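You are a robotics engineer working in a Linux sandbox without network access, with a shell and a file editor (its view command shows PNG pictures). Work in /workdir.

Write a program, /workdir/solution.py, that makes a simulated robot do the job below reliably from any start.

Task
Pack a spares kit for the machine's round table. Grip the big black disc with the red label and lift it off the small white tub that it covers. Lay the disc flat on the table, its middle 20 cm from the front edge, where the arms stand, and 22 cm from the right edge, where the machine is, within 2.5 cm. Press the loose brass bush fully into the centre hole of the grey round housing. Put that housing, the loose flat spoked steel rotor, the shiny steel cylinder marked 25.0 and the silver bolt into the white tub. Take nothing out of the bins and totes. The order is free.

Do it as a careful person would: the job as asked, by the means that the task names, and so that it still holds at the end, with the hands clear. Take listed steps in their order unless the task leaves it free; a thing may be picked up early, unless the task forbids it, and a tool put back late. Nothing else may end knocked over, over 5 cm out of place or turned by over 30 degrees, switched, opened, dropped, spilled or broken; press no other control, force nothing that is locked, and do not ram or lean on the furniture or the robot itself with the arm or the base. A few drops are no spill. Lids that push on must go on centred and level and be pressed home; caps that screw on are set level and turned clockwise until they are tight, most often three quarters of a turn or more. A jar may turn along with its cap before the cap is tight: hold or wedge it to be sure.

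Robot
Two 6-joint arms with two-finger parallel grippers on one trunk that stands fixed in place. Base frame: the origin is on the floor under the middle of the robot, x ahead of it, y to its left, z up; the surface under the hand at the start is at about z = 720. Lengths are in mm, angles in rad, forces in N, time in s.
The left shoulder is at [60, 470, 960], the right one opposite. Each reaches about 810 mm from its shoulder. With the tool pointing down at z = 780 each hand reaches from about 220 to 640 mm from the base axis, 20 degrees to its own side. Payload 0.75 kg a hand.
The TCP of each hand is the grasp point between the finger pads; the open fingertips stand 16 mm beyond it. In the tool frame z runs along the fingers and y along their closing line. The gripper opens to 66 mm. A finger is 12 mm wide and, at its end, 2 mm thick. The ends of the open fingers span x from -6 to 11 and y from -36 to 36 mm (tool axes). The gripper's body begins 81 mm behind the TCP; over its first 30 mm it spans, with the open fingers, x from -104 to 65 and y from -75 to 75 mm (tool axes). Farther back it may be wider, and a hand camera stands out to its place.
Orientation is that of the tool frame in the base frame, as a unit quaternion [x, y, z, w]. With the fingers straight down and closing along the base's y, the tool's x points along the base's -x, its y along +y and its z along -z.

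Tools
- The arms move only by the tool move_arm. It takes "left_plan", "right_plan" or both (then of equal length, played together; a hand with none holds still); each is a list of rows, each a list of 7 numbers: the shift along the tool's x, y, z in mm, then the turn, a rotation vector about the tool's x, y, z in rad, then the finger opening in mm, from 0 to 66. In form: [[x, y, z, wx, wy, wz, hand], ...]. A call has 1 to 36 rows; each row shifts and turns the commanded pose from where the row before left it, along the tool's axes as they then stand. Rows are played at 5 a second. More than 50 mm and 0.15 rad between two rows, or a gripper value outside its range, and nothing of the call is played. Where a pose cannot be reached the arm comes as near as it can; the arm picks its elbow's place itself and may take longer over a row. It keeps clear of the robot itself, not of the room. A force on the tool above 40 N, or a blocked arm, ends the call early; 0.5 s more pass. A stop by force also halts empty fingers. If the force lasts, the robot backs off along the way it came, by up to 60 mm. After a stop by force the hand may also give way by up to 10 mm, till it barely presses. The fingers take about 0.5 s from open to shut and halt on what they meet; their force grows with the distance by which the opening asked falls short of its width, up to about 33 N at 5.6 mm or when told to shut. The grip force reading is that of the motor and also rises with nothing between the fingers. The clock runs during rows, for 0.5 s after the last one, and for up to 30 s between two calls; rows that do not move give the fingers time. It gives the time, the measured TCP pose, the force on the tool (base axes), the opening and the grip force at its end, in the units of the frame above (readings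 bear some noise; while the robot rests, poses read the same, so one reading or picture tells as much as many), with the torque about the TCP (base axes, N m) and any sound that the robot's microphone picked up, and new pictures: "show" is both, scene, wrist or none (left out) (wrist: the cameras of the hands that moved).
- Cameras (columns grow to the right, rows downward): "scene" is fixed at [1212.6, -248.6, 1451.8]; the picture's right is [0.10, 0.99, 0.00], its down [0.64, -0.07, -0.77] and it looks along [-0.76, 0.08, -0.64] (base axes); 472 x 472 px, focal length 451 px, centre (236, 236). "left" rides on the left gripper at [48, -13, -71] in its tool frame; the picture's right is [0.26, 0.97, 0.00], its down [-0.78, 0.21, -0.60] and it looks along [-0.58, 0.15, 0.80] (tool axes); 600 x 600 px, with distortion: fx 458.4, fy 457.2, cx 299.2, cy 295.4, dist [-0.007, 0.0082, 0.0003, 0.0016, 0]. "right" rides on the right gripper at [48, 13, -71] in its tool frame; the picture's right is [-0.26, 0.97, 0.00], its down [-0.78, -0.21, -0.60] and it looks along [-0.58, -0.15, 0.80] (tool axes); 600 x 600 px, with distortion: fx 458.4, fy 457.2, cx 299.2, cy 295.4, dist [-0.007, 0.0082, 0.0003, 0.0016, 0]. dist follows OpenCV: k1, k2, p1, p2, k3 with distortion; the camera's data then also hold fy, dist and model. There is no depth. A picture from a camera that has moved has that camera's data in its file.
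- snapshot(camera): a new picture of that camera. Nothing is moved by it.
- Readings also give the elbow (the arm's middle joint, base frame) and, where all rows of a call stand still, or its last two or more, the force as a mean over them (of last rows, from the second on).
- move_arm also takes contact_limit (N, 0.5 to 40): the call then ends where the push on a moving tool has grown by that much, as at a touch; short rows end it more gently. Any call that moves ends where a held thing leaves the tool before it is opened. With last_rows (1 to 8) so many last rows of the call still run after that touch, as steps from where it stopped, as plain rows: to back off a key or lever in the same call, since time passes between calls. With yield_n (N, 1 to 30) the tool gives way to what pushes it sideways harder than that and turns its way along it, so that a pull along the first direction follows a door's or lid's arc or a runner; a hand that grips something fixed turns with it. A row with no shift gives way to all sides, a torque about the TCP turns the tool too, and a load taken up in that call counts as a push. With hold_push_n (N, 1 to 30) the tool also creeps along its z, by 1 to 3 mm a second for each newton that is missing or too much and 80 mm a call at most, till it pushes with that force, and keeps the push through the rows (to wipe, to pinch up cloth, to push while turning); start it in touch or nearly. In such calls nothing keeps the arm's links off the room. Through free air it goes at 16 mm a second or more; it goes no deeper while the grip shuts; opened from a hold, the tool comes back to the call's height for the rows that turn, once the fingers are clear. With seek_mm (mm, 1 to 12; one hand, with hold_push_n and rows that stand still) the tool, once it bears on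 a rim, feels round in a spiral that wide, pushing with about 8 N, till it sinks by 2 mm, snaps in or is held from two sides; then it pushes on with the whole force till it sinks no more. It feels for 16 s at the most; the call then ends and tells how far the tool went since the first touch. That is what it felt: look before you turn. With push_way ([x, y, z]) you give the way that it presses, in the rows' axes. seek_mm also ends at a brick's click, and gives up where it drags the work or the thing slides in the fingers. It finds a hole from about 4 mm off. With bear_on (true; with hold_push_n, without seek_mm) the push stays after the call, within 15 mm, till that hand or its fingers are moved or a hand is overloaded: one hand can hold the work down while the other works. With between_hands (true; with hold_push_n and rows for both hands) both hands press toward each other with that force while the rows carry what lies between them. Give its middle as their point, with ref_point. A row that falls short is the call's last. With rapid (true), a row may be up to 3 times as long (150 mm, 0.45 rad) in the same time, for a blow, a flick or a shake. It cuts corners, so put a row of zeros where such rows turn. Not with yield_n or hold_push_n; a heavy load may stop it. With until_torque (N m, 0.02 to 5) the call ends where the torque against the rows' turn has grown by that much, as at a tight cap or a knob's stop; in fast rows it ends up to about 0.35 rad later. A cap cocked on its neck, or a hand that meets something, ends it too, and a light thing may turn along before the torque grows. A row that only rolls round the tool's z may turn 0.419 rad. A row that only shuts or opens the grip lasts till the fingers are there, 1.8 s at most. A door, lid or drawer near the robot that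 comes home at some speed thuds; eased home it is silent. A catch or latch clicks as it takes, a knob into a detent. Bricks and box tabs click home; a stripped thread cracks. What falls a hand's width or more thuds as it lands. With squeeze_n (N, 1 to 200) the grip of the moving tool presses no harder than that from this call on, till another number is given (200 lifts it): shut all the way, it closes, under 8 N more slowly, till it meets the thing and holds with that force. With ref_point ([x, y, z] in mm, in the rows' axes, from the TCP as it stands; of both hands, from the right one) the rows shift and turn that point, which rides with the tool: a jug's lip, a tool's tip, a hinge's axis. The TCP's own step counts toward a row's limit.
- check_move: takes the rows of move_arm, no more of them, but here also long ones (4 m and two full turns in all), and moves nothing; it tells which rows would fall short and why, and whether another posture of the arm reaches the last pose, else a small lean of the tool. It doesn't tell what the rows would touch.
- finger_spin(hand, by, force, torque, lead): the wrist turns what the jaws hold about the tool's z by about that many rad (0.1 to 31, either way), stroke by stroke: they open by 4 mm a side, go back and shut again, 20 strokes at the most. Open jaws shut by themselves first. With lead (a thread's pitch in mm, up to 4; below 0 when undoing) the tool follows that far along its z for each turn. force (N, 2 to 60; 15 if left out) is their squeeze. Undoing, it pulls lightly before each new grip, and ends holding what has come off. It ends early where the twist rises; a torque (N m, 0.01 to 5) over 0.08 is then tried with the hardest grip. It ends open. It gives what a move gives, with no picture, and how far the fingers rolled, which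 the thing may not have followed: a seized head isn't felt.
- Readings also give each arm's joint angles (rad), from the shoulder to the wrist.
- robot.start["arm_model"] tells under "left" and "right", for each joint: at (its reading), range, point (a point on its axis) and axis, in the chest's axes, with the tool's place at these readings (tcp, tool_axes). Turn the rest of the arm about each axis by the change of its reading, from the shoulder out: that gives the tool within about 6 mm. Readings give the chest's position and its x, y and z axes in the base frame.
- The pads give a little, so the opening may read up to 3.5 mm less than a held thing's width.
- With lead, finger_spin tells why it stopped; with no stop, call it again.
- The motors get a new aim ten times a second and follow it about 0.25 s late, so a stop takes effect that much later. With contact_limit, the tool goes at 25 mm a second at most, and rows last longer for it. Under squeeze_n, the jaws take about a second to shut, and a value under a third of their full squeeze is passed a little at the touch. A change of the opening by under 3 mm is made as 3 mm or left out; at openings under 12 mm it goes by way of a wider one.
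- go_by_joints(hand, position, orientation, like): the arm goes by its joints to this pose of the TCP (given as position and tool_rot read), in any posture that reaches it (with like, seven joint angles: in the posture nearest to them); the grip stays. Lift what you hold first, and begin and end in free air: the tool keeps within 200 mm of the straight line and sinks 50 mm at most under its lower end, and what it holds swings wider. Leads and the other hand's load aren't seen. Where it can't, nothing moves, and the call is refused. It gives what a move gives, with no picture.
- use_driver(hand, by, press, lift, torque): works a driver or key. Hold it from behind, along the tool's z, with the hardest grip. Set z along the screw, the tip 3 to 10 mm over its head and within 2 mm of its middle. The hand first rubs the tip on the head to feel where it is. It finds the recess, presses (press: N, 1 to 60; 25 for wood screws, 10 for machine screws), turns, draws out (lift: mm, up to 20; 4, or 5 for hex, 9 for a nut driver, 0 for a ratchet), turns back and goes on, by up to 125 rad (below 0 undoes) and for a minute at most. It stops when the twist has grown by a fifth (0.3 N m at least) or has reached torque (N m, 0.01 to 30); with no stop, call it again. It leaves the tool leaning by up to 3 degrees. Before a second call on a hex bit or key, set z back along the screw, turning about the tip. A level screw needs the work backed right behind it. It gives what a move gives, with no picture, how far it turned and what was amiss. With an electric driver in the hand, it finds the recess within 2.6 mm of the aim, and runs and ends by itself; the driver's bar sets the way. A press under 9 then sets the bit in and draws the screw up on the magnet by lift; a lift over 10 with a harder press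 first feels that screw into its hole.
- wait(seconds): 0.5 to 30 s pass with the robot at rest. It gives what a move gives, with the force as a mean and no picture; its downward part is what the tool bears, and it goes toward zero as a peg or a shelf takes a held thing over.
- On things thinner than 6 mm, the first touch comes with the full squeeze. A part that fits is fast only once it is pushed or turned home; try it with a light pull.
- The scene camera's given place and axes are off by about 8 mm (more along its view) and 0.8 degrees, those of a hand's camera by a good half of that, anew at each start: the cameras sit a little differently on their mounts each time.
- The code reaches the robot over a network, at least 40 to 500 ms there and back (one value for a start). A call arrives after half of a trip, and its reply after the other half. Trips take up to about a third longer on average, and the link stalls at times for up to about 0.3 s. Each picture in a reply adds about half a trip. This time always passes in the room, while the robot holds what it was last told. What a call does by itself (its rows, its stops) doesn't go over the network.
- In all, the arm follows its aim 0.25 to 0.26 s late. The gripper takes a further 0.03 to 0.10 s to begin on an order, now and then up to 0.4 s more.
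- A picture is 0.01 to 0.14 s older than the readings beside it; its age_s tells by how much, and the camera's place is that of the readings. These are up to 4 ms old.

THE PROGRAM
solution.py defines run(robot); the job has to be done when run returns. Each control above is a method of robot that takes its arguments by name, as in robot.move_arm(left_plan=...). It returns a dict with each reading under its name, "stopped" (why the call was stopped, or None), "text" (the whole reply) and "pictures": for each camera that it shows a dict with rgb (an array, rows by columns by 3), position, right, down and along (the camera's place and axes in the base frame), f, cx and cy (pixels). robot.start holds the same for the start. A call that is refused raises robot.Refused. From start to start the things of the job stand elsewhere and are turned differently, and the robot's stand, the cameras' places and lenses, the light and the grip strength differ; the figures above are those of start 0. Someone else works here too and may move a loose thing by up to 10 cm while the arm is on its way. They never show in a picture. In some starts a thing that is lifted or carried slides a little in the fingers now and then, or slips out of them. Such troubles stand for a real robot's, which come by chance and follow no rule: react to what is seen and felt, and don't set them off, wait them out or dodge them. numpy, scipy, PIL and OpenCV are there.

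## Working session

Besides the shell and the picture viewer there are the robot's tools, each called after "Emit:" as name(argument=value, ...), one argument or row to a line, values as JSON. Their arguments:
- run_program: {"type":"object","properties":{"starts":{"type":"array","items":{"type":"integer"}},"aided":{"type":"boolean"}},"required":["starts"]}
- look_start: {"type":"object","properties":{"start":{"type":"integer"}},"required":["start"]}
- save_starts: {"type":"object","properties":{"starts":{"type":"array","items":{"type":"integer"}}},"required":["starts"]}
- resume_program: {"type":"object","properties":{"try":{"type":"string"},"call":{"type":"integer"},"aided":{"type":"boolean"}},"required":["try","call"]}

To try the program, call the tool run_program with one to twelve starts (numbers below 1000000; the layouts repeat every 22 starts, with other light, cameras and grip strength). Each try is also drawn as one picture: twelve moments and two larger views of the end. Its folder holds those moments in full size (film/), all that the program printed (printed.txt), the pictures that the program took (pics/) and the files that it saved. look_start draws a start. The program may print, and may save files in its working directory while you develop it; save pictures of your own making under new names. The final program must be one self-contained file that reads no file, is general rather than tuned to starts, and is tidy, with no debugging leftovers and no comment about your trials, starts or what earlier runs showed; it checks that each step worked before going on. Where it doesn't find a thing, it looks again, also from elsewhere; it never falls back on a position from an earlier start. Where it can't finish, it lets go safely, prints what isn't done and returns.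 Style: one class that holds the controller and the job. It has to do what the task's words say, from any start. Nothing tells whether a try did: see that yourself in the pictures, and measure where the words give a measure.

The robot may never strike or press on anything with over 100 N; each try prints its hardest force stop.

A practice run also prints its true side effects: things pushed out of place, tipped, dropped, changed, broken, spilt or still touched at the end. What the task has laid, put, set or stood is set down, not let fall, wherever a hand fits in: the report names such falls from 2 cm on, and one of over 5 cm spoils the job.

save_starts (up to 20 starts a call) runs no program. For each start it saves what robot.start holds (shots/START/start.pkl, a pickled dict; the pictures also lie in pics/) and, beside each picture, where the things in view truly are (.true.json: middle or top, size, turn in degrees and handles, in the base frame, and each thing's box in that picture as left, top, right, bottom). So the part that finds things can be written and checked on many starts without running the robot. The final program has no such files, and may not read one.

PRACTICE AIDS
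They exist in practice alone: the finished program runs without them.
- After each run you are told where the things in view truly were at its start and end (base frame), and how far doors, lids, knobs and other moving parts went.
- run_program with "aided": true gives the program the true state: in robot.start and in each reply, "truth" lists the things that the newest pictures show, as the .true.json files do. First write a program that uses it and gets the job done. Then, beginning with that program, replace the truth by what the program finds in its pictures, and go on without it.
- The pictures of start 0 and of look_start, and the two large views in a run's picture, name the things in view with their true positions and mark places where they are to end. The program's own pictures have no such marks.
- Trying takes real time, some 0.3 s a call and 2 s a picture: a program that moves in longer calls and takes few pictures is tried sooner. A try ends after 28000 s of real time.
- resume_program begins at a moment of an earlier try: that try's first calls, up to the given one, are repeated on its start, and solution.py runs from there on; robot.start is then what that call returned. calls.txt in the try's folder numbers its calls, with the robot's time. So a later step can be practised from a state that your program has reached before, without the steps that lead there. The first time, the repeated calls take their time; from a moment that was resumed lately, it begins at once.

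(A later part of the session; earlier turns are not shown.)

```bash
cd /workdir; cat src/e_control.py
```

```text
# ---------------------------------------------------------------- the robot and the job

# By how much a joint's command has to lead it to move it backward and forward: a fixed part and
# a part per mm of the level lever from the joint to the tool. It also gives way per N mm of load.
LEADS = np.outer([-1, 1], [2.3, 0, 0, 2.7, 3.8, 2.5]) * 1e-3
LEVER_LEADS = np.array([[0, -85, -45, 0, 0, 0], [0, -8, 0, 0, 0, 0]]) * 1e-6
GIVE = np.array([0, 3.8, 3.0, 35.0, 35.0, 0]) * 1e-6
# Spread of an arm's errors: its joints' zeros, the place of its foot and the tilt of its camera.
ERROR_SPREAD = np.array([0.06] * 6 + [10.0] * 3 + [0.007] * 3)
JOINT_NOISE = 0.002
STRAY = 18.0  # a thing that is seen farther than this from its place has been moved
STRENGTH = 13300.0  # the moment in N mm that a shoulder lifts
EASY_POSTURE = [0.2, 1.45, 0.0, 1.5, 0.0]  # of the joints after the first: the hand is high and points down

# Places of a camera from which the table is surveyed, with the hand's yaw and lean in degrees.
SURVEY = {
    "right": [((320, -430, 1120), 0, -25), ((280, -220, 1120), 10, -20), ((300, -120, 1060), 50, -10),
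              ((480, -300, 1040), 110, -10), ((500, -370, 930), 155, 25)],
    "left": [((280, 80, 1100), -30, -15), ((300, 120, 1020), 10, 0), ((420, 300, 1060), -90, -10),
             ((290, 300, 1120), -10, -20)],
}
FRONT_VIEWS = [((500, -370, 930), 155, 25), ((520, -420, 920), 165, 20), ((470, -300, 900), 150, 25)]
RIGHT_VIEWS = [((320, -430, 1120), 0, -25), ((420, -380, 1040), -70, -10), ((380, -450, 1060), -30, -20)]

# How things are gripped: the height of the fingertips over the foot, the width there, the
# opening to come with, and the weight in N.
GRIPS = {
    "disc": Record(low=47.0, width=24.0, opening=46.0, weight=4.5),
    "bush": Record(low=7.5, width=21.0, opening=38.0, weight=0.0),
    "housing": Record(low=11.0, width=48.0, opening=OPEN, weight=0.8),
    "bushed housing": Record(low=11.0, width=48.0, opening=OPEN, weight=0.8),
    "cylinder": Record(low=12.0, width=48.0, opening=OPEN, weight=3.0),
    "rotor": Record(low=2.5, width=54.0, opening=OPEN, weight=0.6),
    "bolt": Record(low=2.0, width=10.0, opening=28.0, weight=0.4),
    "tub": Record(low=46.0, width=4.0, opening=22.0, weight=0.0),
}
PAD = TIP - [0, 0, 4]
LEANS = np.radians([0, 5, 10, 15, 20, 26, 32, 38, -8, -16])
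TURNS = np.radians(np.arange(-105, 106, 15))

# The tub's contents in the order of packing. Each comes down by way of these places in the tub:
# along, across and the height of its foot. Sliding down opposite walls, two just fit side by side.
LAYOUT = {
    "bolt": [(12, 35, 73), (14, 37, 3.5)],
    "cylinder": [(-19, 2, 73), (-28, 3, 30), (-30, 3, 3.5)],
    "bushed housing": [(19, -3, 73), (31, -4, 34), (28.5, -4, 3.5)],
    "rotor": [(-19, 0, 73), (-20, 0, 28.5)],
}
TUB_LEAN, PRESS_LEAN, BOLT_ROLL = np.radians([10.5, 10.5, 15])
TUB_WALL = 55.0
PRESSES = (27.0, 31.0, 33.0, 35.0)
ATTEMPTS = 7
COVER_HEIGHT, FROM_FRONT, FROM_RIGHT = 25.0, 200.0, 220.0


def led_pose(arm, q, way, push=0.0):
    """The command that brings the joints to q; way is -1 to 1 as each moves backward or forward.

    It bears what the hand holds, and pushes down with so many N more.
    """
    levers = forward(arm, q)[2][2]
    load = GRIPS[arm.held.kind].weight if arm.held and arm.held.borne else 0.0
    back, forth = arm.leads + LEVER_LEADS * np.abs(levers) + (load - push) * GIVE * levers
    return forward(arm, q + (back + forth) / 2 + way * np.maximum(forth - back, 0) / 2)[:2]


def grip_place(thing, rot):
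    """Where the TCP is when it grips a thing with these axes."""
    lean = np.arccos(-rot[2, 2])
    pad = thing.base + (GRIPS[thing.kind].low + 4 * np.cos(lean) + 5 * np.sin(lean)) * UP
    if thing.kind == "bolt":
        pad = pad - 6 * heading(thing.yaw)
    return pad - rot @ PAD


def overlap(kind):
    """How far the fingertips reach below the highest point of a gripped thing."""
    return (56.0 if kind == "disc" else 30.0 if "housing" in kind else SHAPES[kind].top) - GRIPS[kind].low


def headroom(kind, rot):
    """From how far back along the fingers a thing is approached, so that they begin clear of its top."""
    return max(overlap(kind) + 8, 20) / -rot[2, 2]


def foot_of(arm):
    """Where the middle of the held thing's foot is."""
    return arm.p + arm.rot @ arm.held.offset


def grips(arm):
    """Whether the fingers stand as far apart as the held thing is wide."""
    return abs(arm.gap + 1 - GRIPS[arm.held.kind].width) < min(5, GRIPS[arm.held.kind].width * 0.6)


def within(tub, points):
    """How far points lie inside the walls of a tub."""
    return TUB_WALL - np.abs((points - tub.base) @ turn(tub.yaw * UP))[..., :2].max(-1)


def set_at(thing, base, yaw=None):
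    """A thing as it would be at another place."""
    return Record(**{**vars(thing), "base": base, "level": base[2], "mark": None,
                     "yaw": thing.yaw if yaw is None else yaw})


class Setback(Exception):
    """A step didn't work as planned."""


class KitPacker:
    """The controller of both arms, and the job."""

    def __init__(self, robot):
        self.robot = robot
        self.arms = {hand: self.make_arm(hand) for hand in HANDS}
        self.things, self.packed, self.shots = {}, {}, []
        self.fixtures, self.clutter, self.lane = np.array([PLATFORM]), np.zeros((0, 4)), np.zeros((0, 4))
        self.front = self.right = self.goal = self.tub_home = self.bolt_side = None
        self.uncovered = self.upset = self.snapped = False
        self.presser = self.beyond_grip = None
        self.take_readings(robot.start)

    def make_arm(self, hand):
        start = self.robot.start
        model, picture = start["arm_model"][hand], start["pictures"][hand]
        chest, axes = np.array(start["chest position"]), np.array(model["axis"])[JOINTS]
        p, rot = read_pose(start, hand)
        camera_rot = nearest_rotation([picture["right"], picture["down"], picture["along"]])
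        points = np.array(model["point"])[JOINTS] + chest
        return Record(hand=hand, axes=axes / np.linalg.norm(axes, axis=1, keepdims=True), points=points,
                      shoulder=points[1], q_model=np.array(model["at"])[JOINTS], p_model=chest + model["tcp"],
                      rot_model=nearest_rotation(model["tool_axes"]), limits=np.array(model["range"])[JOINTS].T,
                      camera_p=(picture["position"] - p) @ rot, camera_rot=rot.T @ camera_rot,
                      errors=np.zeros(12), leads=LEADS.copy(), strength=STRENGTH, command=(p, rot),
                      opening=OPEN, held=None, parked=False, cramped=False)

    # ------------------------------------------------------------ moving

    def take_readings(self, reply):
        self.reply = reply
        self.snapped |= "snap" in str(reply.get("heard"))
        for hand, arm in self.arms.items():
            q = np.array(reply[hand + "_joint angles"])[JOINTS]
            exact = inverse(arm, *read_pose(reply, hand), q)
            arm.q = q if exact is None else exact
            arm.gap = reply[hand + "_finger_gap"]
            arm.p, arm.rot, _ = true_pose(arm, arm.q)

    def play(self, arm, commands):
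        """Plays the rows that take the commanded pose through these poses."""
        rows = []
        for p, rot in commands:
            p_from, rot_from = arm.command
            swing = turn_vector(rot_from.T @ rot)
            count = int(max(np.linalg.norm(p - p_from) / 48, np.linalg.norm(swing) / 0.145)) + 1
            for k in range(count):
                shift = (p - p_from) @ rot_from @ turn(swing * k / count)
                rows.append([*(np.r_[shift, swing] / count).tolist(), float(arm.opening)])
            arm.command = p, rot
        for first in range(0, len(rows), 36):
            self.take_readings(self.robot.move_arm(**{arm.hand + "_plan": rows[first:first + 36]}))
            reason, arm.cramped = self.reply["stopped"], "out of reach" in self.reply["text"]
            if reason or arm.cramped:
                arm.command = read_pose(self.reply, arm.hand)
                self.go_to_joints(arm, arm.q)
                raise Setback(f"the {arm.hand} arm was {reason or 'short of its pose'}")

    def go_to_joints(self, arm, q):
        """Gives the commanded pose outright, which also makes it known."""
        p, rot = led_pose(arm, q, 0)
        self.take_readings(self.robot.go_by_joints(
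            hand=arm.hand, position=p.tolist(), orientation=Rotation.from_matrix(rot).as_quat().tolist(),
            like=np.insert(q, 2, 0.0).tolist()))
        arm.command = read_pose(self.reply, arm.hand) if self.reply["stopped"] else (p, rot)

    def move(self, arm, *goals, step=35.0, free=True):
        """Takes the true tool along straight lines through these poses.

        Each joint's command leads it by as much as its friction takes, and slackens at the end.
        In free air, what a joint then still lacks is added to its lead.
        """
        start, q, way, commands = (arm.p, arm.rot), arm.q, np.zeros(6), []
        for goal in goals:
            swing = max(np.linalg.norm(turn_vector(start[1].T @ goal[1])), abs(tool_yaw(goal[1]) - tool_yaw(start[1])))
            count = int(1.5 * max(np.linalg.norm(goal[0] - start[0]) / step, swing / 0.13)) + 2
            for share in np.sin(np.arange(1, count + 1) / count * np.pi / 2) ** 2:
                q_next = true_joints(arm, *between(*start, *goal, share), q)
                if q_next is None:
                    arm.cramped = True
                    raise Setback(f"the {arm.hand} arm can't reach that far")
                way = np.clip(way + (q_next - q) / 0.0005, -1, 1)
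                for q in np.linspace(q, q_next, int(np.abs(q_next - q).max() / 0.17) + 2)[1:]:
                    commands.append(led_pose(arm, q, way))
            start = goal
        arm.parked = False
        self.play(arm, commands + commands[-1:] * 2 + [led_pose(arm, q, 0)] * 2)
        self.log_move(arm, goals[-1], q, way)
        if free:
            arm.leads += np.array([way < -0.9, way > 0.9]) * np.clip(0.5 * (q - arm.q), -0.01, 0.01)
            arm.leads = np.clip(arm.leads, LEADS - 0.014, LEADS + 0.014)

    def settle(self, arm, p, rot):
        """Corrects a pose in free air until it is reached."""
        for _ in range(3):
            if np.linalg.norm(arm.p - p) > 2.5 or np.linalg.norm(turn_vector(arm.rot.T @ rot)) > 0.03:
                self.move(arm, (p, rot))

    def press(self, arm, force):
        """Pushes straight down by loading just the joints that bear the push, and slackens again.

        Returns by how much the tool comes up in that.
        """
        way = -np.sign(forward(arm, arm.q)[2][2]) * [0, 1, 1, 0, 0, 0]
        with suppress(Setback):
            self.play(arm, [led_pose(arm, arm.q, way, force * min(k / 6, 1)) for k in range(12)])
        self.log('  press', force, arm.p, self.reply[arm.hand + '_contact_force'])
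        lowest = arm.p[2]
        self.play(arm, [led_pose(arm, arm.q, 0)] * 2)
        return arm.p[2] - lowest

    def travel(self, arm, p, rot):
        """Goes to a pose in free air, no higher than it takes to pass over what lies between."""
        for other in self.arms.values():
            if other is not arm:
                self.park(other)
        self.pass_over(arm, p, rot)

    def pass_over(self, arm, p, rot):
        points, margin, stair = hand_points(arm.opening), 25.0, FAR
        if arm.held:
            points, stair = np.vstack([hand_points(arm.gap), arm.held.corners]), 20.0
            margin = 10.0 + 1.5 * GRIPS[arm.held.kind].weight
        columns = np.vstack([self.obstacles(), self.clutter, [0, 0, FAR, 0]])
        poses = [between(arm.p, arm.rot, p, rot, share) for share in np.linspace(0, 1, int(span(p, arm.p) / 15) + 8)]
        needs = []
        for place, axes in poses:
            offsets = points @ axes.T
            heights = TABLE + margin + columns[:, 3] - offsets[:, 2:]
            needs.append(heights[beside(place + offsets, columns) < margin].max())
        needs = np.maximum(np.maximum(needs[:-1], needs[1:]), min(p[2], arm.p[2]))
        needs = np.minimum(np.maximum.accumulate(needs), np.maximum.accumulate(needs[::-1])[::-1])
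        levels = np.r_[arm.p[2], needs.max() - (needs.max() - needs) // stair * stair, p[2]]
        corners = []
        for k, (place, axes) in enumerate(poses):
            before, after = levels[k:k + 2]
            heights = [after] * int(after > before + 1) if k == 0 else [before] * int(before > after + 1) \
                if k == len(poses) - 1 else [before, after] * int(before != after)
            corners += [(np.r_[place[:2], height], axes) for height in heights]
        self.move(arm, *corners, (p, rot), step=22.0 if arm.held else 35.0)

    def park(self, arm):
        if not arm.parked:
            side = np.sign(arm.shoulder[1])
            self.pass_over(arm, np.array([300, 420 * side, 1000]), tool_down(-0.2 * side))
            arm.parked = True

    def set_opening(self, arm, opening):
        if opening != arm.opening and arm.held is None:
            arm.opening = opening
            self.play(arm, [arm.command] * 3)
```

```bash
cd /workdir; cat src/f_seeing.py src/g_planning.py
```

```text
    # ------------------------------------------------------------ seeing

    def take_view(self, arm):
        view = make_view(self.robot.snapshot(camera=arm.hand)["pictures"][arm.hand])
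        view.arm, view.q, view.sightings = arm, arm.q, {}
        view.gap, view.load = arm.gap, [arm.held.corners] if arm.held and arm.held.kind != "bush" else []
        self.shots.append(Record(arm=arm, q=arm.q, sightings=view.sightings))
        self.place_view(view)
        return view

    def place_view(self, view):
        """Gives a view the place of its camera, as well as that is known by now."""
        view.p, view.rot = view.arm.camera_p, view.arm.camera_rot
        fingers = [np.vstack([finger_corners(view.gap, side, back) for back in (0, 62)]) for side in (-1, 1)]
        view.free = unhidden(view, fingers + view.load)
        view.p, view.rot = camera_pose(view.arm, view.q)

    def view_from(self, arm, eye, yaw, lean):
        rot = tool_down(*np.radians([yaw, lean]))
        self.set_opening(arm, OPEN)
        self.travel(arm, eye - rot @ arm.camera_p, rot)
        return self.take_view(arm)

    def look_at(self, arms, point, distance, aside=0.0):
        """A view of a point between the open fingers, from as steeply above as an arm reaches."""
        options = []
        for arm in arms:
            for lean in np.arange(-0.45, 0.5, 0.1):
                rot = tool_down(bearing(point - arm.shoulder) + aside, lean)
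                p = point - rot @ (arm.camera_p + distance * arm.camera_rot @ [0, 0.33 if arm.held else -0.15, 1])
                options.append(Record(arm=arm, p=p, rot=rot, cost=2 * lean + 0.5 * arm.parked))
        pose = self.easiest(options, OPEN, self.obstacles(), 20.0)
        if pose is None:
            return None
        self.set_opening(pose.arm, OPEN)
        self.travel(pose.arm, pose.p, pose.rot)
        return self.take_view(pose.arm)

    def find_mount(self, arm, views):
        """Corrects a camera's place on its hand, from the fingers against the brightest backgrounds."""
        view = Record(**vars(views[0]))
        view.p, view.rot = arm.camera_p, arm.camera_rot
        view.grey = np.max([np.minimum(v.grey, 1.0) for v in views], axis=0)
        view.smooth = np.max([np.minimum(v.smooth, 1.0) for v in views], axis=0)
        mount = fit_mount(view, views[0].gap)
        self.log('mount', arm.hand, mount)
        if mount.merit < 0.5:
            raise Setback(f"the {arm.hand} fingers don't show clearly")
        arm.camera_p = arm.camera_p + mount.shift

    def note(self, view, seen, level, stray):
        """Records a sighting of a thing whose foot is at level. Over stray from its mark, it gets a new one."""
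        known, top = self.things.get(seen.kind), SHAPES[seen.kind].top
        if seen.cov is not None:
            sight = seen.base + top * UP - view.p
            along = 0.7 / (SHAPES[seen.kind].radius * seen.scale) + seen.doubt
            seen.cov = seen.cov + np.outer(sight, sight) * along ** 2 + np.eye(3) * (0.1 + 0.3 / seen.scale) ** 2
            seen.base = seen.base + seen.cov[2] / (seen.cov[2, 2] + 1.0) * (level - seen.base[2])
        moved = known is None or known.mark is None or span(known.mark.xy, seen.base) > stray
        seen.mark, seen.level = Record(xy=seen.base[:2].copy(), anchor=None) if moved else known.mark, level
        if seen.cov is not None:
            view.sightings[seen.kind] = Record(sight=sight @ view.rot, cov=view.rot.T @ seen.cov @ view.rot,
                                               mark=seen.mark, height=level + top)
        if seen.kind == "tub":
            shoulder = min((arm.shoulder for arm in self.arms.values()), key=lambda at: span(at, seen.base))
            axis = known.yaw if self.uncovered else bearing(seen.base - shoulder)
            seen.yaw = axis + wrap(seen.yaw - axis, np.pi / 2)
        self.things[seen.kind] = seen

    def calibrate(self, rough=False):
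        """Finds the arms' errors with which all sightings of each thing agree, on the table top."""
        shots = [shot for shot in self.shots if shot.sightings]
        marks = list({id(s.mark): s.mark for shot in shots for s in shot.sightings.values()}.values())
        column = {id(mark): 24 + 2 * k for k, mark in enumerate(marks)}
        spreads = [1e3 if mark.anchor is None else 2.0 for mark in marks]
        weights = np.r_[ERROR_SPREAD, ERROR_SPREAD, np.repeat(spreads, 2)] ** -2.0
        for patience in (100, 30, 10, 5, 3, 2.5) if rough else (4, 3, 2.5):
            errors = np.concatenate([self.arms[hand].errors for hand in HANDS]
                                    + [m.xy - (m.xy if m.anchor is None else m.anchor) for m in marks])
            normal, pull = np.diag(weights), -weights * errors
            for shot in shots:
                count, first = len(shot.sightings), 12 * HANDS.index(shot.arm.hand)
                jac, miss, cov = np.zeros((3 * count, len(errors))), np.zeros(3 * count), np.zeros((3 * count,) * 2)
                for k, s in enumerate(shot.sightings.values()):
                    rows, at = slice(3 * k, 3 * k + 3), column[id(s.mark)]
                    sight, jac[rows, first:first + 12], jac[rows, at:at + 2] = sight_of(
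                        shot.arm, shot.q, np.r_[s.mark.xy, s.height])
                    miss[rows] = s.sight - sight
                    noise = JOINT_NOISE * jac[rows, first:first + 6]
                    own = s.cov + noise @ noise.T
                    excess = miss[rows] @ np.linalg.solve(own, miss[rows]) / patience ** 2
                    cov[rows, rows] = s.cov + max(excess - 1, 0) * own
                noise = JOINT_NOISE * jac[:, first:first + 6]
                weighted = np.linalg.solve(cov + noise @ noise.T, jac).T
                normal, pull = normal + weighted @ jac, pull + weighted @ miss
            change = np.linalg.solve(normal, pull)
            for k, hand in enumerate(HANDS):
                self.arms[hand].errors += change[12 * k:12 * k + 12]
            for mark in marks:
                mark.xy += change[column[id(mark)]:][:2]
        self.take_readings(self.reply)

    def take_bearings(self, view, but):
        """Improves the arms' errors by the known things that a view shows."""
        for kind, thing in list(self.things.items()):
            if kind not in ("bolt", but) and thing.mark and not self.holder(kind):
                seen = detect(view, kind, np.r_[thing.base[:2], thing.level], STRAY)
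                if seen:
                    self.note(view, seen, thing.level, STRAY)
        self.calibrate()
        self.place_view(view)

    def spot(self, kind, view, reach, middle=None):
        """Whether a view shows a thing within reach of its last place; the sighting is recorded."""
        if view is None:
            return False
        if middle is None:
            middle = np.r_[self.things[kind].base[:2], self.things[kind].level]
        seen = self.search(kind, view, middle, reach)
        self.log_seen(kind, seen, view)
        if seen is not None:
            self.accept(view, seen, middle[2])
        return seen is not None

    def confirm(self, kind, view):
        """Whether as much of a thing's outline as shows is about at its place, which is set right by it."""
        thing = self.things[kind]
        seen = trace(view, kind, thing.base, thing.yaw, 14.0)
        self.log_seen(kind, seen, view)
        if seen is not None:
            self.accept(view, seen, thing.level)
        return seen is not None

    def accept(self, view, seen, level):
        """Records a sighting, improves the arms' errors by it, and places it anew by them."""
        eye, eye_rot, first = view.p, view.rot, Record(**vars(seen))
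        self.note(view, first, level, STRAY)
        self.take_bearings(view, seen.kind)
        seen.base = view.p + view.rot @ ((seen.base - eye) @ eye_rot)
        if seen.cov is None:
            seen.base = seen.base + (view.p - seen.base) * (level - seen.base[2]) / (view.p - seen.base)[2]
        self.note(view, seen, level, STRAY)
        self.log('      ->', seen.base)

    def search(self, kind, view, middle, reach):
        """The best match for a thing on the open table, or None."""
        if kind == "bolt":
            others = [corners_of(thing) for other, thing in self.things.items() if other != kind
                      and (thing.base - view.p) @ view.rot[:, 2] > 50 and not self.holder(other)]
            seen = find_bolt(Record(**{**vars(view), "free": view.free * unhidden(view, others)}), middle, reach,
                             lambda points: self.inside(points) > 6)
        else:
            seen = detect(view, kind, middle, reach)
        if seen and beside(seen.base[None], self.fixtures).min() > 5 and (
                self.front is None or self.inside(seen.base) > 0):
            return seen
        return None

    def inside(self, points):
        """How far points lie within the table's front and right edges."""
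        return np.minimum(*[(edge.point - points) @ edge.normal for edge in (self.front, self.right)])

    def find(self, kind, level=TABLE):
        """Looks for a thing round its last place, then all over the table, and returns the view of it."""
        arms = [arm for arm in self.arms.values() if arm.held] or list(self.arms.values())
        if kind in self.things:
            top = self.things[kind].base + SHAPES[kind].top * UP
            for distance, aside in ((280, 0.0), (330, 0.7), (330, -0.7)):
                view = self.look_at(arms, top, distance, aside)
                if self.spot(kind, view, 130.0):
                    return view
            level = self.things[kind].level
        for arm in arms:
            for pose in SURVEY[arm.hand][:4]:
                view = self.view_from(arm, *pose)
                if self.spot(kind, view, 400.0, np.array([450, 0, level])):
                    return view
        raise Setback(f"the {kind} is nowhere to be seen")

    def gather(self, kind, views, rough):
        """Records the sightings of a thing at the place on which most of these views agree."""
        level, stray = TABLE + COVER_HEIGHT * (kind == "disc"), 90.0 if rough else 30.0
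        middle, reach = (self.things[kind].mark.xy, 30) if not rough and kind in self.things else ((450, 0), 400)
        found = [(view, seen) for view in views if (seen := detect(view, kind, np.r_[middle, level], reach, rough))]
        groups = [[(view, other) for view, other in found if span(other.base, seen.base) < 90] for _, seen in found]
        for view, seen in max(groups, key=lambda group: sum(seen.fit for _, seen in group), default=[]):
            self.note(view, seen, level, stray)

    def survey(self):
        """Measures the arms' errors and maps the table."""
        views = []
        for arm in self.arms.values():
            self.go_to_joints(arm, arm.q)
        for hand, poses in SURVEY.items():
            own = [self.view_from(self.arms[hand], *pose) for pose in poses]
            self.find_mount(self.arms[hand], own)
            views += own
        for rough in (True, False):
            for view in views:
                self.place_view(view)
                view.sightings.clear()
            for kind in ("disc", "housing", "bush", "cylinder", "rotor"):
                self.gather(kind, views, rough)
            if len(self.things) < 3:
                raise Setback("too few things are in sight")
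            self.calibrate(rough)
        for thing in self.things.values():
            thing.base, thing.mark.anchor = np.r_[thing.mark.xy, thing.level], thing.mark.xy.copy()
        for view in views:
            self.place_view(view)
        self.map_table(views)
        bolts = list(filter(None, (self.search("bolt", view, at_height((450, 0), 0), 400) for view in views)))
        if bolts:
            self.note(None, max(bolts, key=lambda seen: seen.fit), TABLE, 0.0)
        self.log_things()

    def map_table(self, views):
        """Finds the table's edges, the row of bins behind the things, and what else lies about."""
        if "disc" not in self.things:
            self.find("disc", TABLE + COVER_HEIGHT)
        disc = self.things["disc"].base
        front = self.find_edge(views[4], FRONT_VIEWS, at_height((disc[0], -200), 0), np.pi, 200)
        self.right = self.find_edge(views[0], RIGHT_VIEWS, at_height((front.point[0] + 150, -250), 0), -np.pi / 2, 130)
        self.front = front
        normals = np.array([front.normal[:2], self.right.normal[:2]])
        self.goal = at_height(np.linalg.solve(normals, [front.point @ front.normal - FROM_FRONT,
                                                        self.right.point @ self.right.normal - FROM_RIGHT]), 0)
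        points, brightest, usual = table_levels(views)
        flat = points.reshape(-1, 3)
        bare = (self.inside(flat) > 15) & (np.linalg.norm(flat[:, :2] - disc[:2], axis=1) > 175)
        bare &= beside(flat, np.vstack([columns_of(t) for t in self.things.values()])).min(1) > 12
        bare = bare.reshape(usual.shape)

        def patches(mask):
            return cv2.morphologyEx((mask & bare).astype(np.uint8), cv2.MORPH_OPEN, np.ones((5, 5))) > 0

        bins = patches(brightest < 0.5) & (points[..., 0] > disc[0]) & (np.abs(points[..., 1] - disc[1]) < 450)
        back = points[bins][:, 0].min(initial=950.0)
        self.fixtures = np.array([PLATFORM, [back + FAR, 0, FAR, BIN_HEIGHT]])
        clutter = patches(usual < 0.74) & (points[..., 0] < back)
        rims = points[clutter & (cv2.erode(clutter.astype(np.uint8), np.ones((3, 3))) == 0)]
        self.clutter = np.c_[rims[:, :2], np.tile([2.0, CLUTTER_HEIGHT], (len(rims), 1))]
        self.log('edges', self.front, self.right, 'goal', self.goal, 'back', back, 'clutter', len(rims))

    def find_edge(self, view, poses, inside, outward, width):
        edge = table_edge(view, inside, outward, width)
        for pose in poses:
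            edge = edge or table_edge(self.view_from(self.arms["right"], *pose), inside, outward, width)
        if edge is None:
            raise Setback("an edge of the table is nowhere to be seen")
        return edge

    # ------------------------------------------------------------ planning

    def obstacles(self, *but):
        """All that is in the way, but for these things and what is in a hand."""
        but += tuple(arm.held.kind for arm in self.arms.values() if arm.held)
        return np.vstack([self.fixtures] + [columns_of(t) for kind, t in self.things.items() if kind not in but])

    def easiest(self, options, gap, columns, margin=1.5):
        """The best of these poses by reach and by room round the hand, or None if none will do."""
        hand, best = hand_points(gap), None
        for option in options:
            option.cost += strain(option.arm, option.p - 200 * option.rot[:, 2])
        for option in sorted(options, key=lambda o: o.cost):
            if option.cost >= (best.cost if best else np.inf):
                break
            points = hand @ option.rot.T + option.p
            room = clearance(points, columns)
            near = self.clutter[beside(option.p[None], self.clutter)[0] < 70]
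            option.cost += (max(14 - min(room, max(clearance(points, near), 0)), 0) / 5) ** 2
            if room > margin and (best is None or option.cost < best.cost) and self.reaches(option):
                best = option
        return best

    def reaches(self, option):
        arm, yaw = option.arm, tool_yaw(option.rot)
        ahead = bearing(option.p - arm.shoulder)
        guess = np.array([ahead, 0.5, 1.3, 0.0, 1.3, ahead - yaw])
        q = true_joints(arm, option.p, option.rot, guess)
        return abs(yaw) < 2.9 and q is not None and q[4] > 0.38 and abs(q[3]) < 1.9

    def stance(self, arm, thing, lean, gap, columns=None, rots=None):
        """The best pose in which an arm has a thing between its fingers, leaning by so much."""
        ahead = bearing(thing.base - arm.shoulder)
        if rots is None and thing.kind == "bolt":
            rots = [tool_down(thing.yaw + flip, lean, roll) for flip in (0, np.pi) for roll in (0, -0.12, 0.12, -0.24, 0.24)]
        elif rots is None:
            rots = [tool_down(ahead + aside, lean) for aside in TURNS]
        options = [Record(arm=arm, p=grip_place(thing, rot), rot=rot, lean=lean,
                          cost=(wrap(tool_yaw(rot) - ahead) / 1.5) ** 2 + (rot[2, 1] / 0.15) ** 2) for rot in rots]
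        return self.easiest(options, gap, self.obstacles(thing.kind) if columns is None else columns)

    def plan_grip(self, kind, onward):
        """The best grip on a thing from which onward(arm, lean) has a pose as well, or None."""
        best = None
        for arm in self.arms.values():
            for lean in LEANS:
                grip = self.stance(arm, self.things[kind], lean, GRIPS[kind].opening)
                if grip and (best is None or grip.cost + (lean / 0.26) ** 2 < best.cost):
                    grip.draw = self.plan_draw(grip, kind)
                    after = grip.draw and onward(arm, lean)
                    if after:
                        grip.cost += (lean / 0.26) ** 2 + grip.draw.cost + after.cost
                        best = grip if best is None or grip.cost < best.cost else best
        return best

    def plan_draw(self, grip, kind):
        """The best way to slide a gripped thing toward the arm until it is light enough to lift, or None."""
        thing, best = self.things[kind], None
        covers, inward = thing.level > TABLE, bearing(grip.arm.shoulder - thing.base)
        others = {other: columns_of(t) for other, t in self.things.items()
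                  if other != kind and not (covers and other == "tub")}

        def touches(path, columns):
            room = beside(path, columns).min(1)
            return room.min() < min(SHAPES[kind].radius + 6, room[0] - 2)

        for aside in np.arange(-6, 7) * 0.15:
            shifts = np.arange(0, 180, 10.0)[:, None] * heading(inward + aside)
            heavy = sum(burden(grip.arm, kind, grip.p + shift, grip.rot) > 1 for shift in shifts)
            path = thing.base + shifts[:heavy + 1]
            blockers = [other for other, columns in others.items() if touches(path, columns)]
            draw = Record(path=path, blockers=blockers, cost=heavy / 4 + 3 * len(blockers) + aside ** 2 * bool(heavy))
            if heavy == 0:
                return draw
            if (heavy < len(shifts) and not touches(path, np.vstack([self.fixtures, self.clutter]))
                    and (span(path[-1], self.goal) > 170 if covers else not blockers)
                    and (best is None or draw.cost < best.cost)):
                best = draw
        return best

    def free_places(self, kind, room):
        """Places on the table with so much room round them, and how crowded each is."""
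        places = np.stack([*np.mgrid[270:720:15.0, -420:420:15.0].reshape(2, -1), np.full(30 * 56, TABLE)], -1)
        taken = np.vstack([self.obstacles(kind), self.clutter, self.lane, [*self.goal[:2], SHAPES["disc"].radius, 0]])
        spare = np.minimum(beside(places, taken).min(1), self.inside(places)) - room
        return places[spare > 0], (np.maximum(30 - spare[spare > 0], 0) / 20) ** 2

    def plan_stopover(self, arm, lean, kind, takers):
        """The best pose to set a thing down where one of the takers reaches it: upright, or else leaning."""
        thing = self.things[kind]
        places, crowding = self.free_places(kind, SHAPES[kind].radius + 10)

        def strains(arm, lean):
            ahead = (places - arm.shoulder) * [1, 1, 0]
            ahead /= np.linalg.norm(ahead, axis=1, keepdims=True)
            return strain(arm, places + 30 * UP + 200 * (np.cos(lean) * UP - np.sin(lean) * ahead))

        own = crowding + strains(arm, lean) + np.linalg.norm(places - thing.base, axis=1) / 150
        for leans, extra in ((LEANS[:3], 0), (LEANS[4:7], 20)):
            costs = own + extra + np.min([strains(taker, leans[1]) for taker in takers], 0)
            for k in np.argsort(costs)[:10]:
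                there = set_at(thing, places[k])
                pose = np.isfinite(costs[k]) and self.stance(arm, there, lean, GRIPS[kind].opening)
                if pose and burden(arm, kind, pose.p, pose.rot) < 1 and any(
                        self.stance(taker, there, slant, GRIPS[kind].opening) for taker in takers for slant in leans):
                    pose.cost, pose.base = pose.cost + costs[k], places[k]
                    return pose
        return None

    def plan_packing(self, arm, lean, kind, tub):
        """The best pose to set a thing at its place in a tub that stands so."""
        if abs(lean) > (2 * TUB_LEAN if kind == "bolt" else TUB_LEAN):
            return None
        side = self.bolt_side or np.sign(wrap(bearing(tub.base - arm.shoulder) - tub.yaw))
        path = tub.base + np.array(LAYOUT[kind]) * [1, side, 1] @ turn(tub.yaw * UP).T
        lean, roll = np.clip(lean, -TUB_LEAN, TUB_LEAN), BOLT_ROLL * side * (kind == "bolt")
        pose = self.stance(arm, Record(kind=kind, base=path[-1], yaw=tub.yaw), lean, GRIPS[kind].width + 6,
                           self.obstacles("tub", kind),
                           [tool_down(tub.yaw, lean, roll), tool_down(tub.yaw + np.pi, lean, -roll)])
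        if pose is None or burden(arm, kind, pose.p, pose.rot) > 1.02:
            return None
        pose.path, pose.side = path, side
        return pose

    def plan_insertion(self, arm, lean):
        """The best pose in which the bush is seated in the housing."""
        if not 0 <= lean <= PRESS_LEAN:
            return None
        seated = set_at(self.things["bush"], self.things["housing"].base + SEAT * UP)
        return self.stance(arm, seated, lean, GRIPS["bush"].opening, self.obstacles("bush", "housing"))

    def packers(self, tub):
        """The arms that can fill a tub that stands so."""
        return [arm for arm in self.arms.values()
                if all(self.plan_packing(arm, LEANS[2], kind, tub) for kind in LAYOUT if kind not in self.packed)]

    def plan_pinch(self, tub, there):
        """The best poses in which a hand pinches one wall of the tub, where it is and at another place."""
        best, columns = None, self.obstacles("tub")
        for arm, quarter, side, lean in product(self.arms.values(), np.arange(4) * np.pi / 2, (-1, 1), LEANS[:7]):
            poses = [self.stance(arm, set_at(t, t.base + TUB_WALL * heading(t.yaw + quarter + side * np.pi / 2)), lean,
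                                 GRIPS["tub"].opening, columns, [tool_down(t.yaw + quarter, lean)]) for t in (tub, there)]
            if all(poses):
                poses[0].cost += poses[1].cost + (lean / 0.4) ** 2
                if best is None or poses[0].cost < best[0].cost:
                    best = poses
        return best
```

```bash
cd /workdir; cat tmp/sum2.sh; cat tmp/ed.py; cat dev/driver.py | head -120; grep -n "bolt" runs/034_start220/out.txt | head -60
```

```text
#!/bin/bash
# very short digest
for d in /workdir/runs/$1_*; do echo -n "$(basename $d): "; grep "SETBACK\|HANGING\|press 16\|press 4.0\|proud\|short\|make room\|NONE\|top press" $d/out.txt | sed 's/ truth.*//; s/; the commanded.*//; s/.*press 4.0.*/t/; s/.*press 16.*/P/; s/.*HANGING.*/H/; s/.*short \([-0-9]*\).*/s\1/; s/.*top press/tp/; s/.*proud \([^ ]*\) \([TF]\).*/pr\1\2/; s/ see \(.*\) NONE/no-\1/; s/the right arm was stopped in row [0-9]* (right hand)://' | tr '\n' ' ' | sed 's/  */ /g' | cut -c1-700; echo; done
def sub(f,a,b,n=1):
    s=open(f).read(); assert s.count(a)>=1,(f,a); open(f,'w').write(s.replace(a,b,n))
def between(f,a,b,new):
    s=open(f).read(); i=s.index(a); j=s.index(b,i) if b else len(s); open(f,'w').write(s[:i]+new+s[j:])
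A,B,C,D,E,F,G,H=['/workdir/src/'+n+'.py' for n in 'a_geometry b_vision c_classify d_room e_control f_seeing g_planning h_job'.split()]
import sys; sys.path.insert(0,'/workdir/dev')
from lib import *
def run(robot):
    J=Dev(robot)
    try: J.work()
    finally: J.save()
23:[27]     bolt [ 357.6 -326.8  720. ] truth err [-7.4  0.2]
86:[80] grip bolt right lean 5.0 yaw 3.94 cost 3.32 draw [0. 0. 0.] []
88:[83]   see bolt [ 358.8 -328.3  720. ] yaw 4 fit 0.88 view 1.00 truth ([365.0, -327.0, 729.0], 720.0, 2.0, 0)
96:[96]   see bolt [ 361.6 -328.9  720. ] yaw 2 fit 0.88 view 1.00 truth ([366.0, -329.0, 729.0], 720.0, 2.0, 0)
98:[96] grip bolt right lean 5.0 yaw 2.21 cost 3.33 draw [0. 0. 0.] []
100:[99]   see bolt [ 358.5 -329.6  720. ] yaw 3 fit 0.88 view 1.00 truth ([366.0, -329.0, 729.0], 720.0, 2.0, 0)
109:[113]   see bolt [ 362.1 -333.3  720. ] yaw -2 fit 0.90 view 1.00 truth ([367.0, -333.0, 729.0], 720.0, -4.0, 0)
111:[113] grip bolt right lean 5.0 yaw -2.04 cost 3.35 draw [0. 0. 0.] []
113:[116]   see bolt [ 360.1 -333.6  720. ] yaw -2 fit 0.89 view 1.00 truth ([367.0, -333.0, 729.0], 720.0, -4.0, 0)
118:[121] SETBACK the bolt is not between the fingers
121:[127]   see bolt [ 360.7 -335.1  720. ] yaw -0 fit 0.90 view 1.00 truth ([367.0, -334.0, 729.0], 720.0, -3.0, 0)
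123:[127] grip bolt right lean 5.0 yaw -0.09 cost 3.34 draw [0. 0. 0.] []
125:[130]   see bolt [ 359.3 -334.2  720. ] yaw -1 fit 0.88 view 1.00 truth ([367.0, -334.0, 729.0], 720.0, -3.0, 0)
134:[144]   see bolt [ 362.1 -335.1  720. ] yaw -0 fit 0.90 view 1.00 truth ([368.0, -334.0, 729.0], 720.0, -3.0, 0)
136:[144] grip bolt right lean 5.0 yaw -0.41 cost 3.34 draw [0. 0. 0.] []
138:[147]   see bolt [ 359.8 -334.9  720. ] yaw -1 fit 0.89 view 1.00 truth ([368.0, -334.0, 729.0], 720.0, -3.0, 0)
147:[161]   see bolt [ 361.9 -337.9  720. ] yaw -1 fit 0.89 view 1.00 truth ([368.0, -336.0, 729.0], 720.0, -3.0, 0)
149:[161] grip bolt right lean 5.0 yaw -0.76 cost 3.34 draw [0. 0. 0.] []
151:[164]   see bolt [ 360.5 -337.3  720. ] yaw -1 fit 0.89 view 1.00 truth ([368.0, -336.0, 729.0], 720.0, -3.0, 0)
156:[170]   mv r t 375.7 to [ 358. -337.  753.] err [-0.6 -0.2 -1.6] D 309 F [-1.0, 1.2, -4.1] gap 7.9 bolt 
157:[171]   mv r t 381.9 to [ 472. -178.  814.] err [ 2.1 -0.3 -0.2] D 494 F [6.2, 3.9, -1.4] gap 8.3 bolt 
160:[173]   mv r t 385.1 to [ 513. -146.  811.] err [ 1.2 -0.2 -1.1] D 517 F [7.6, 4.7, -1.1] gap 8.3 bolt 
161:[174]   mv r t 388.6 to [ 515. -144.  739.] err [ 3.   2.9 10.5] D 518 F [1.4, 0.3, 4.2] gap 8.3 bolt 
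167:[180] in tub bolt [11.4 35.   3.6] 0.68
```

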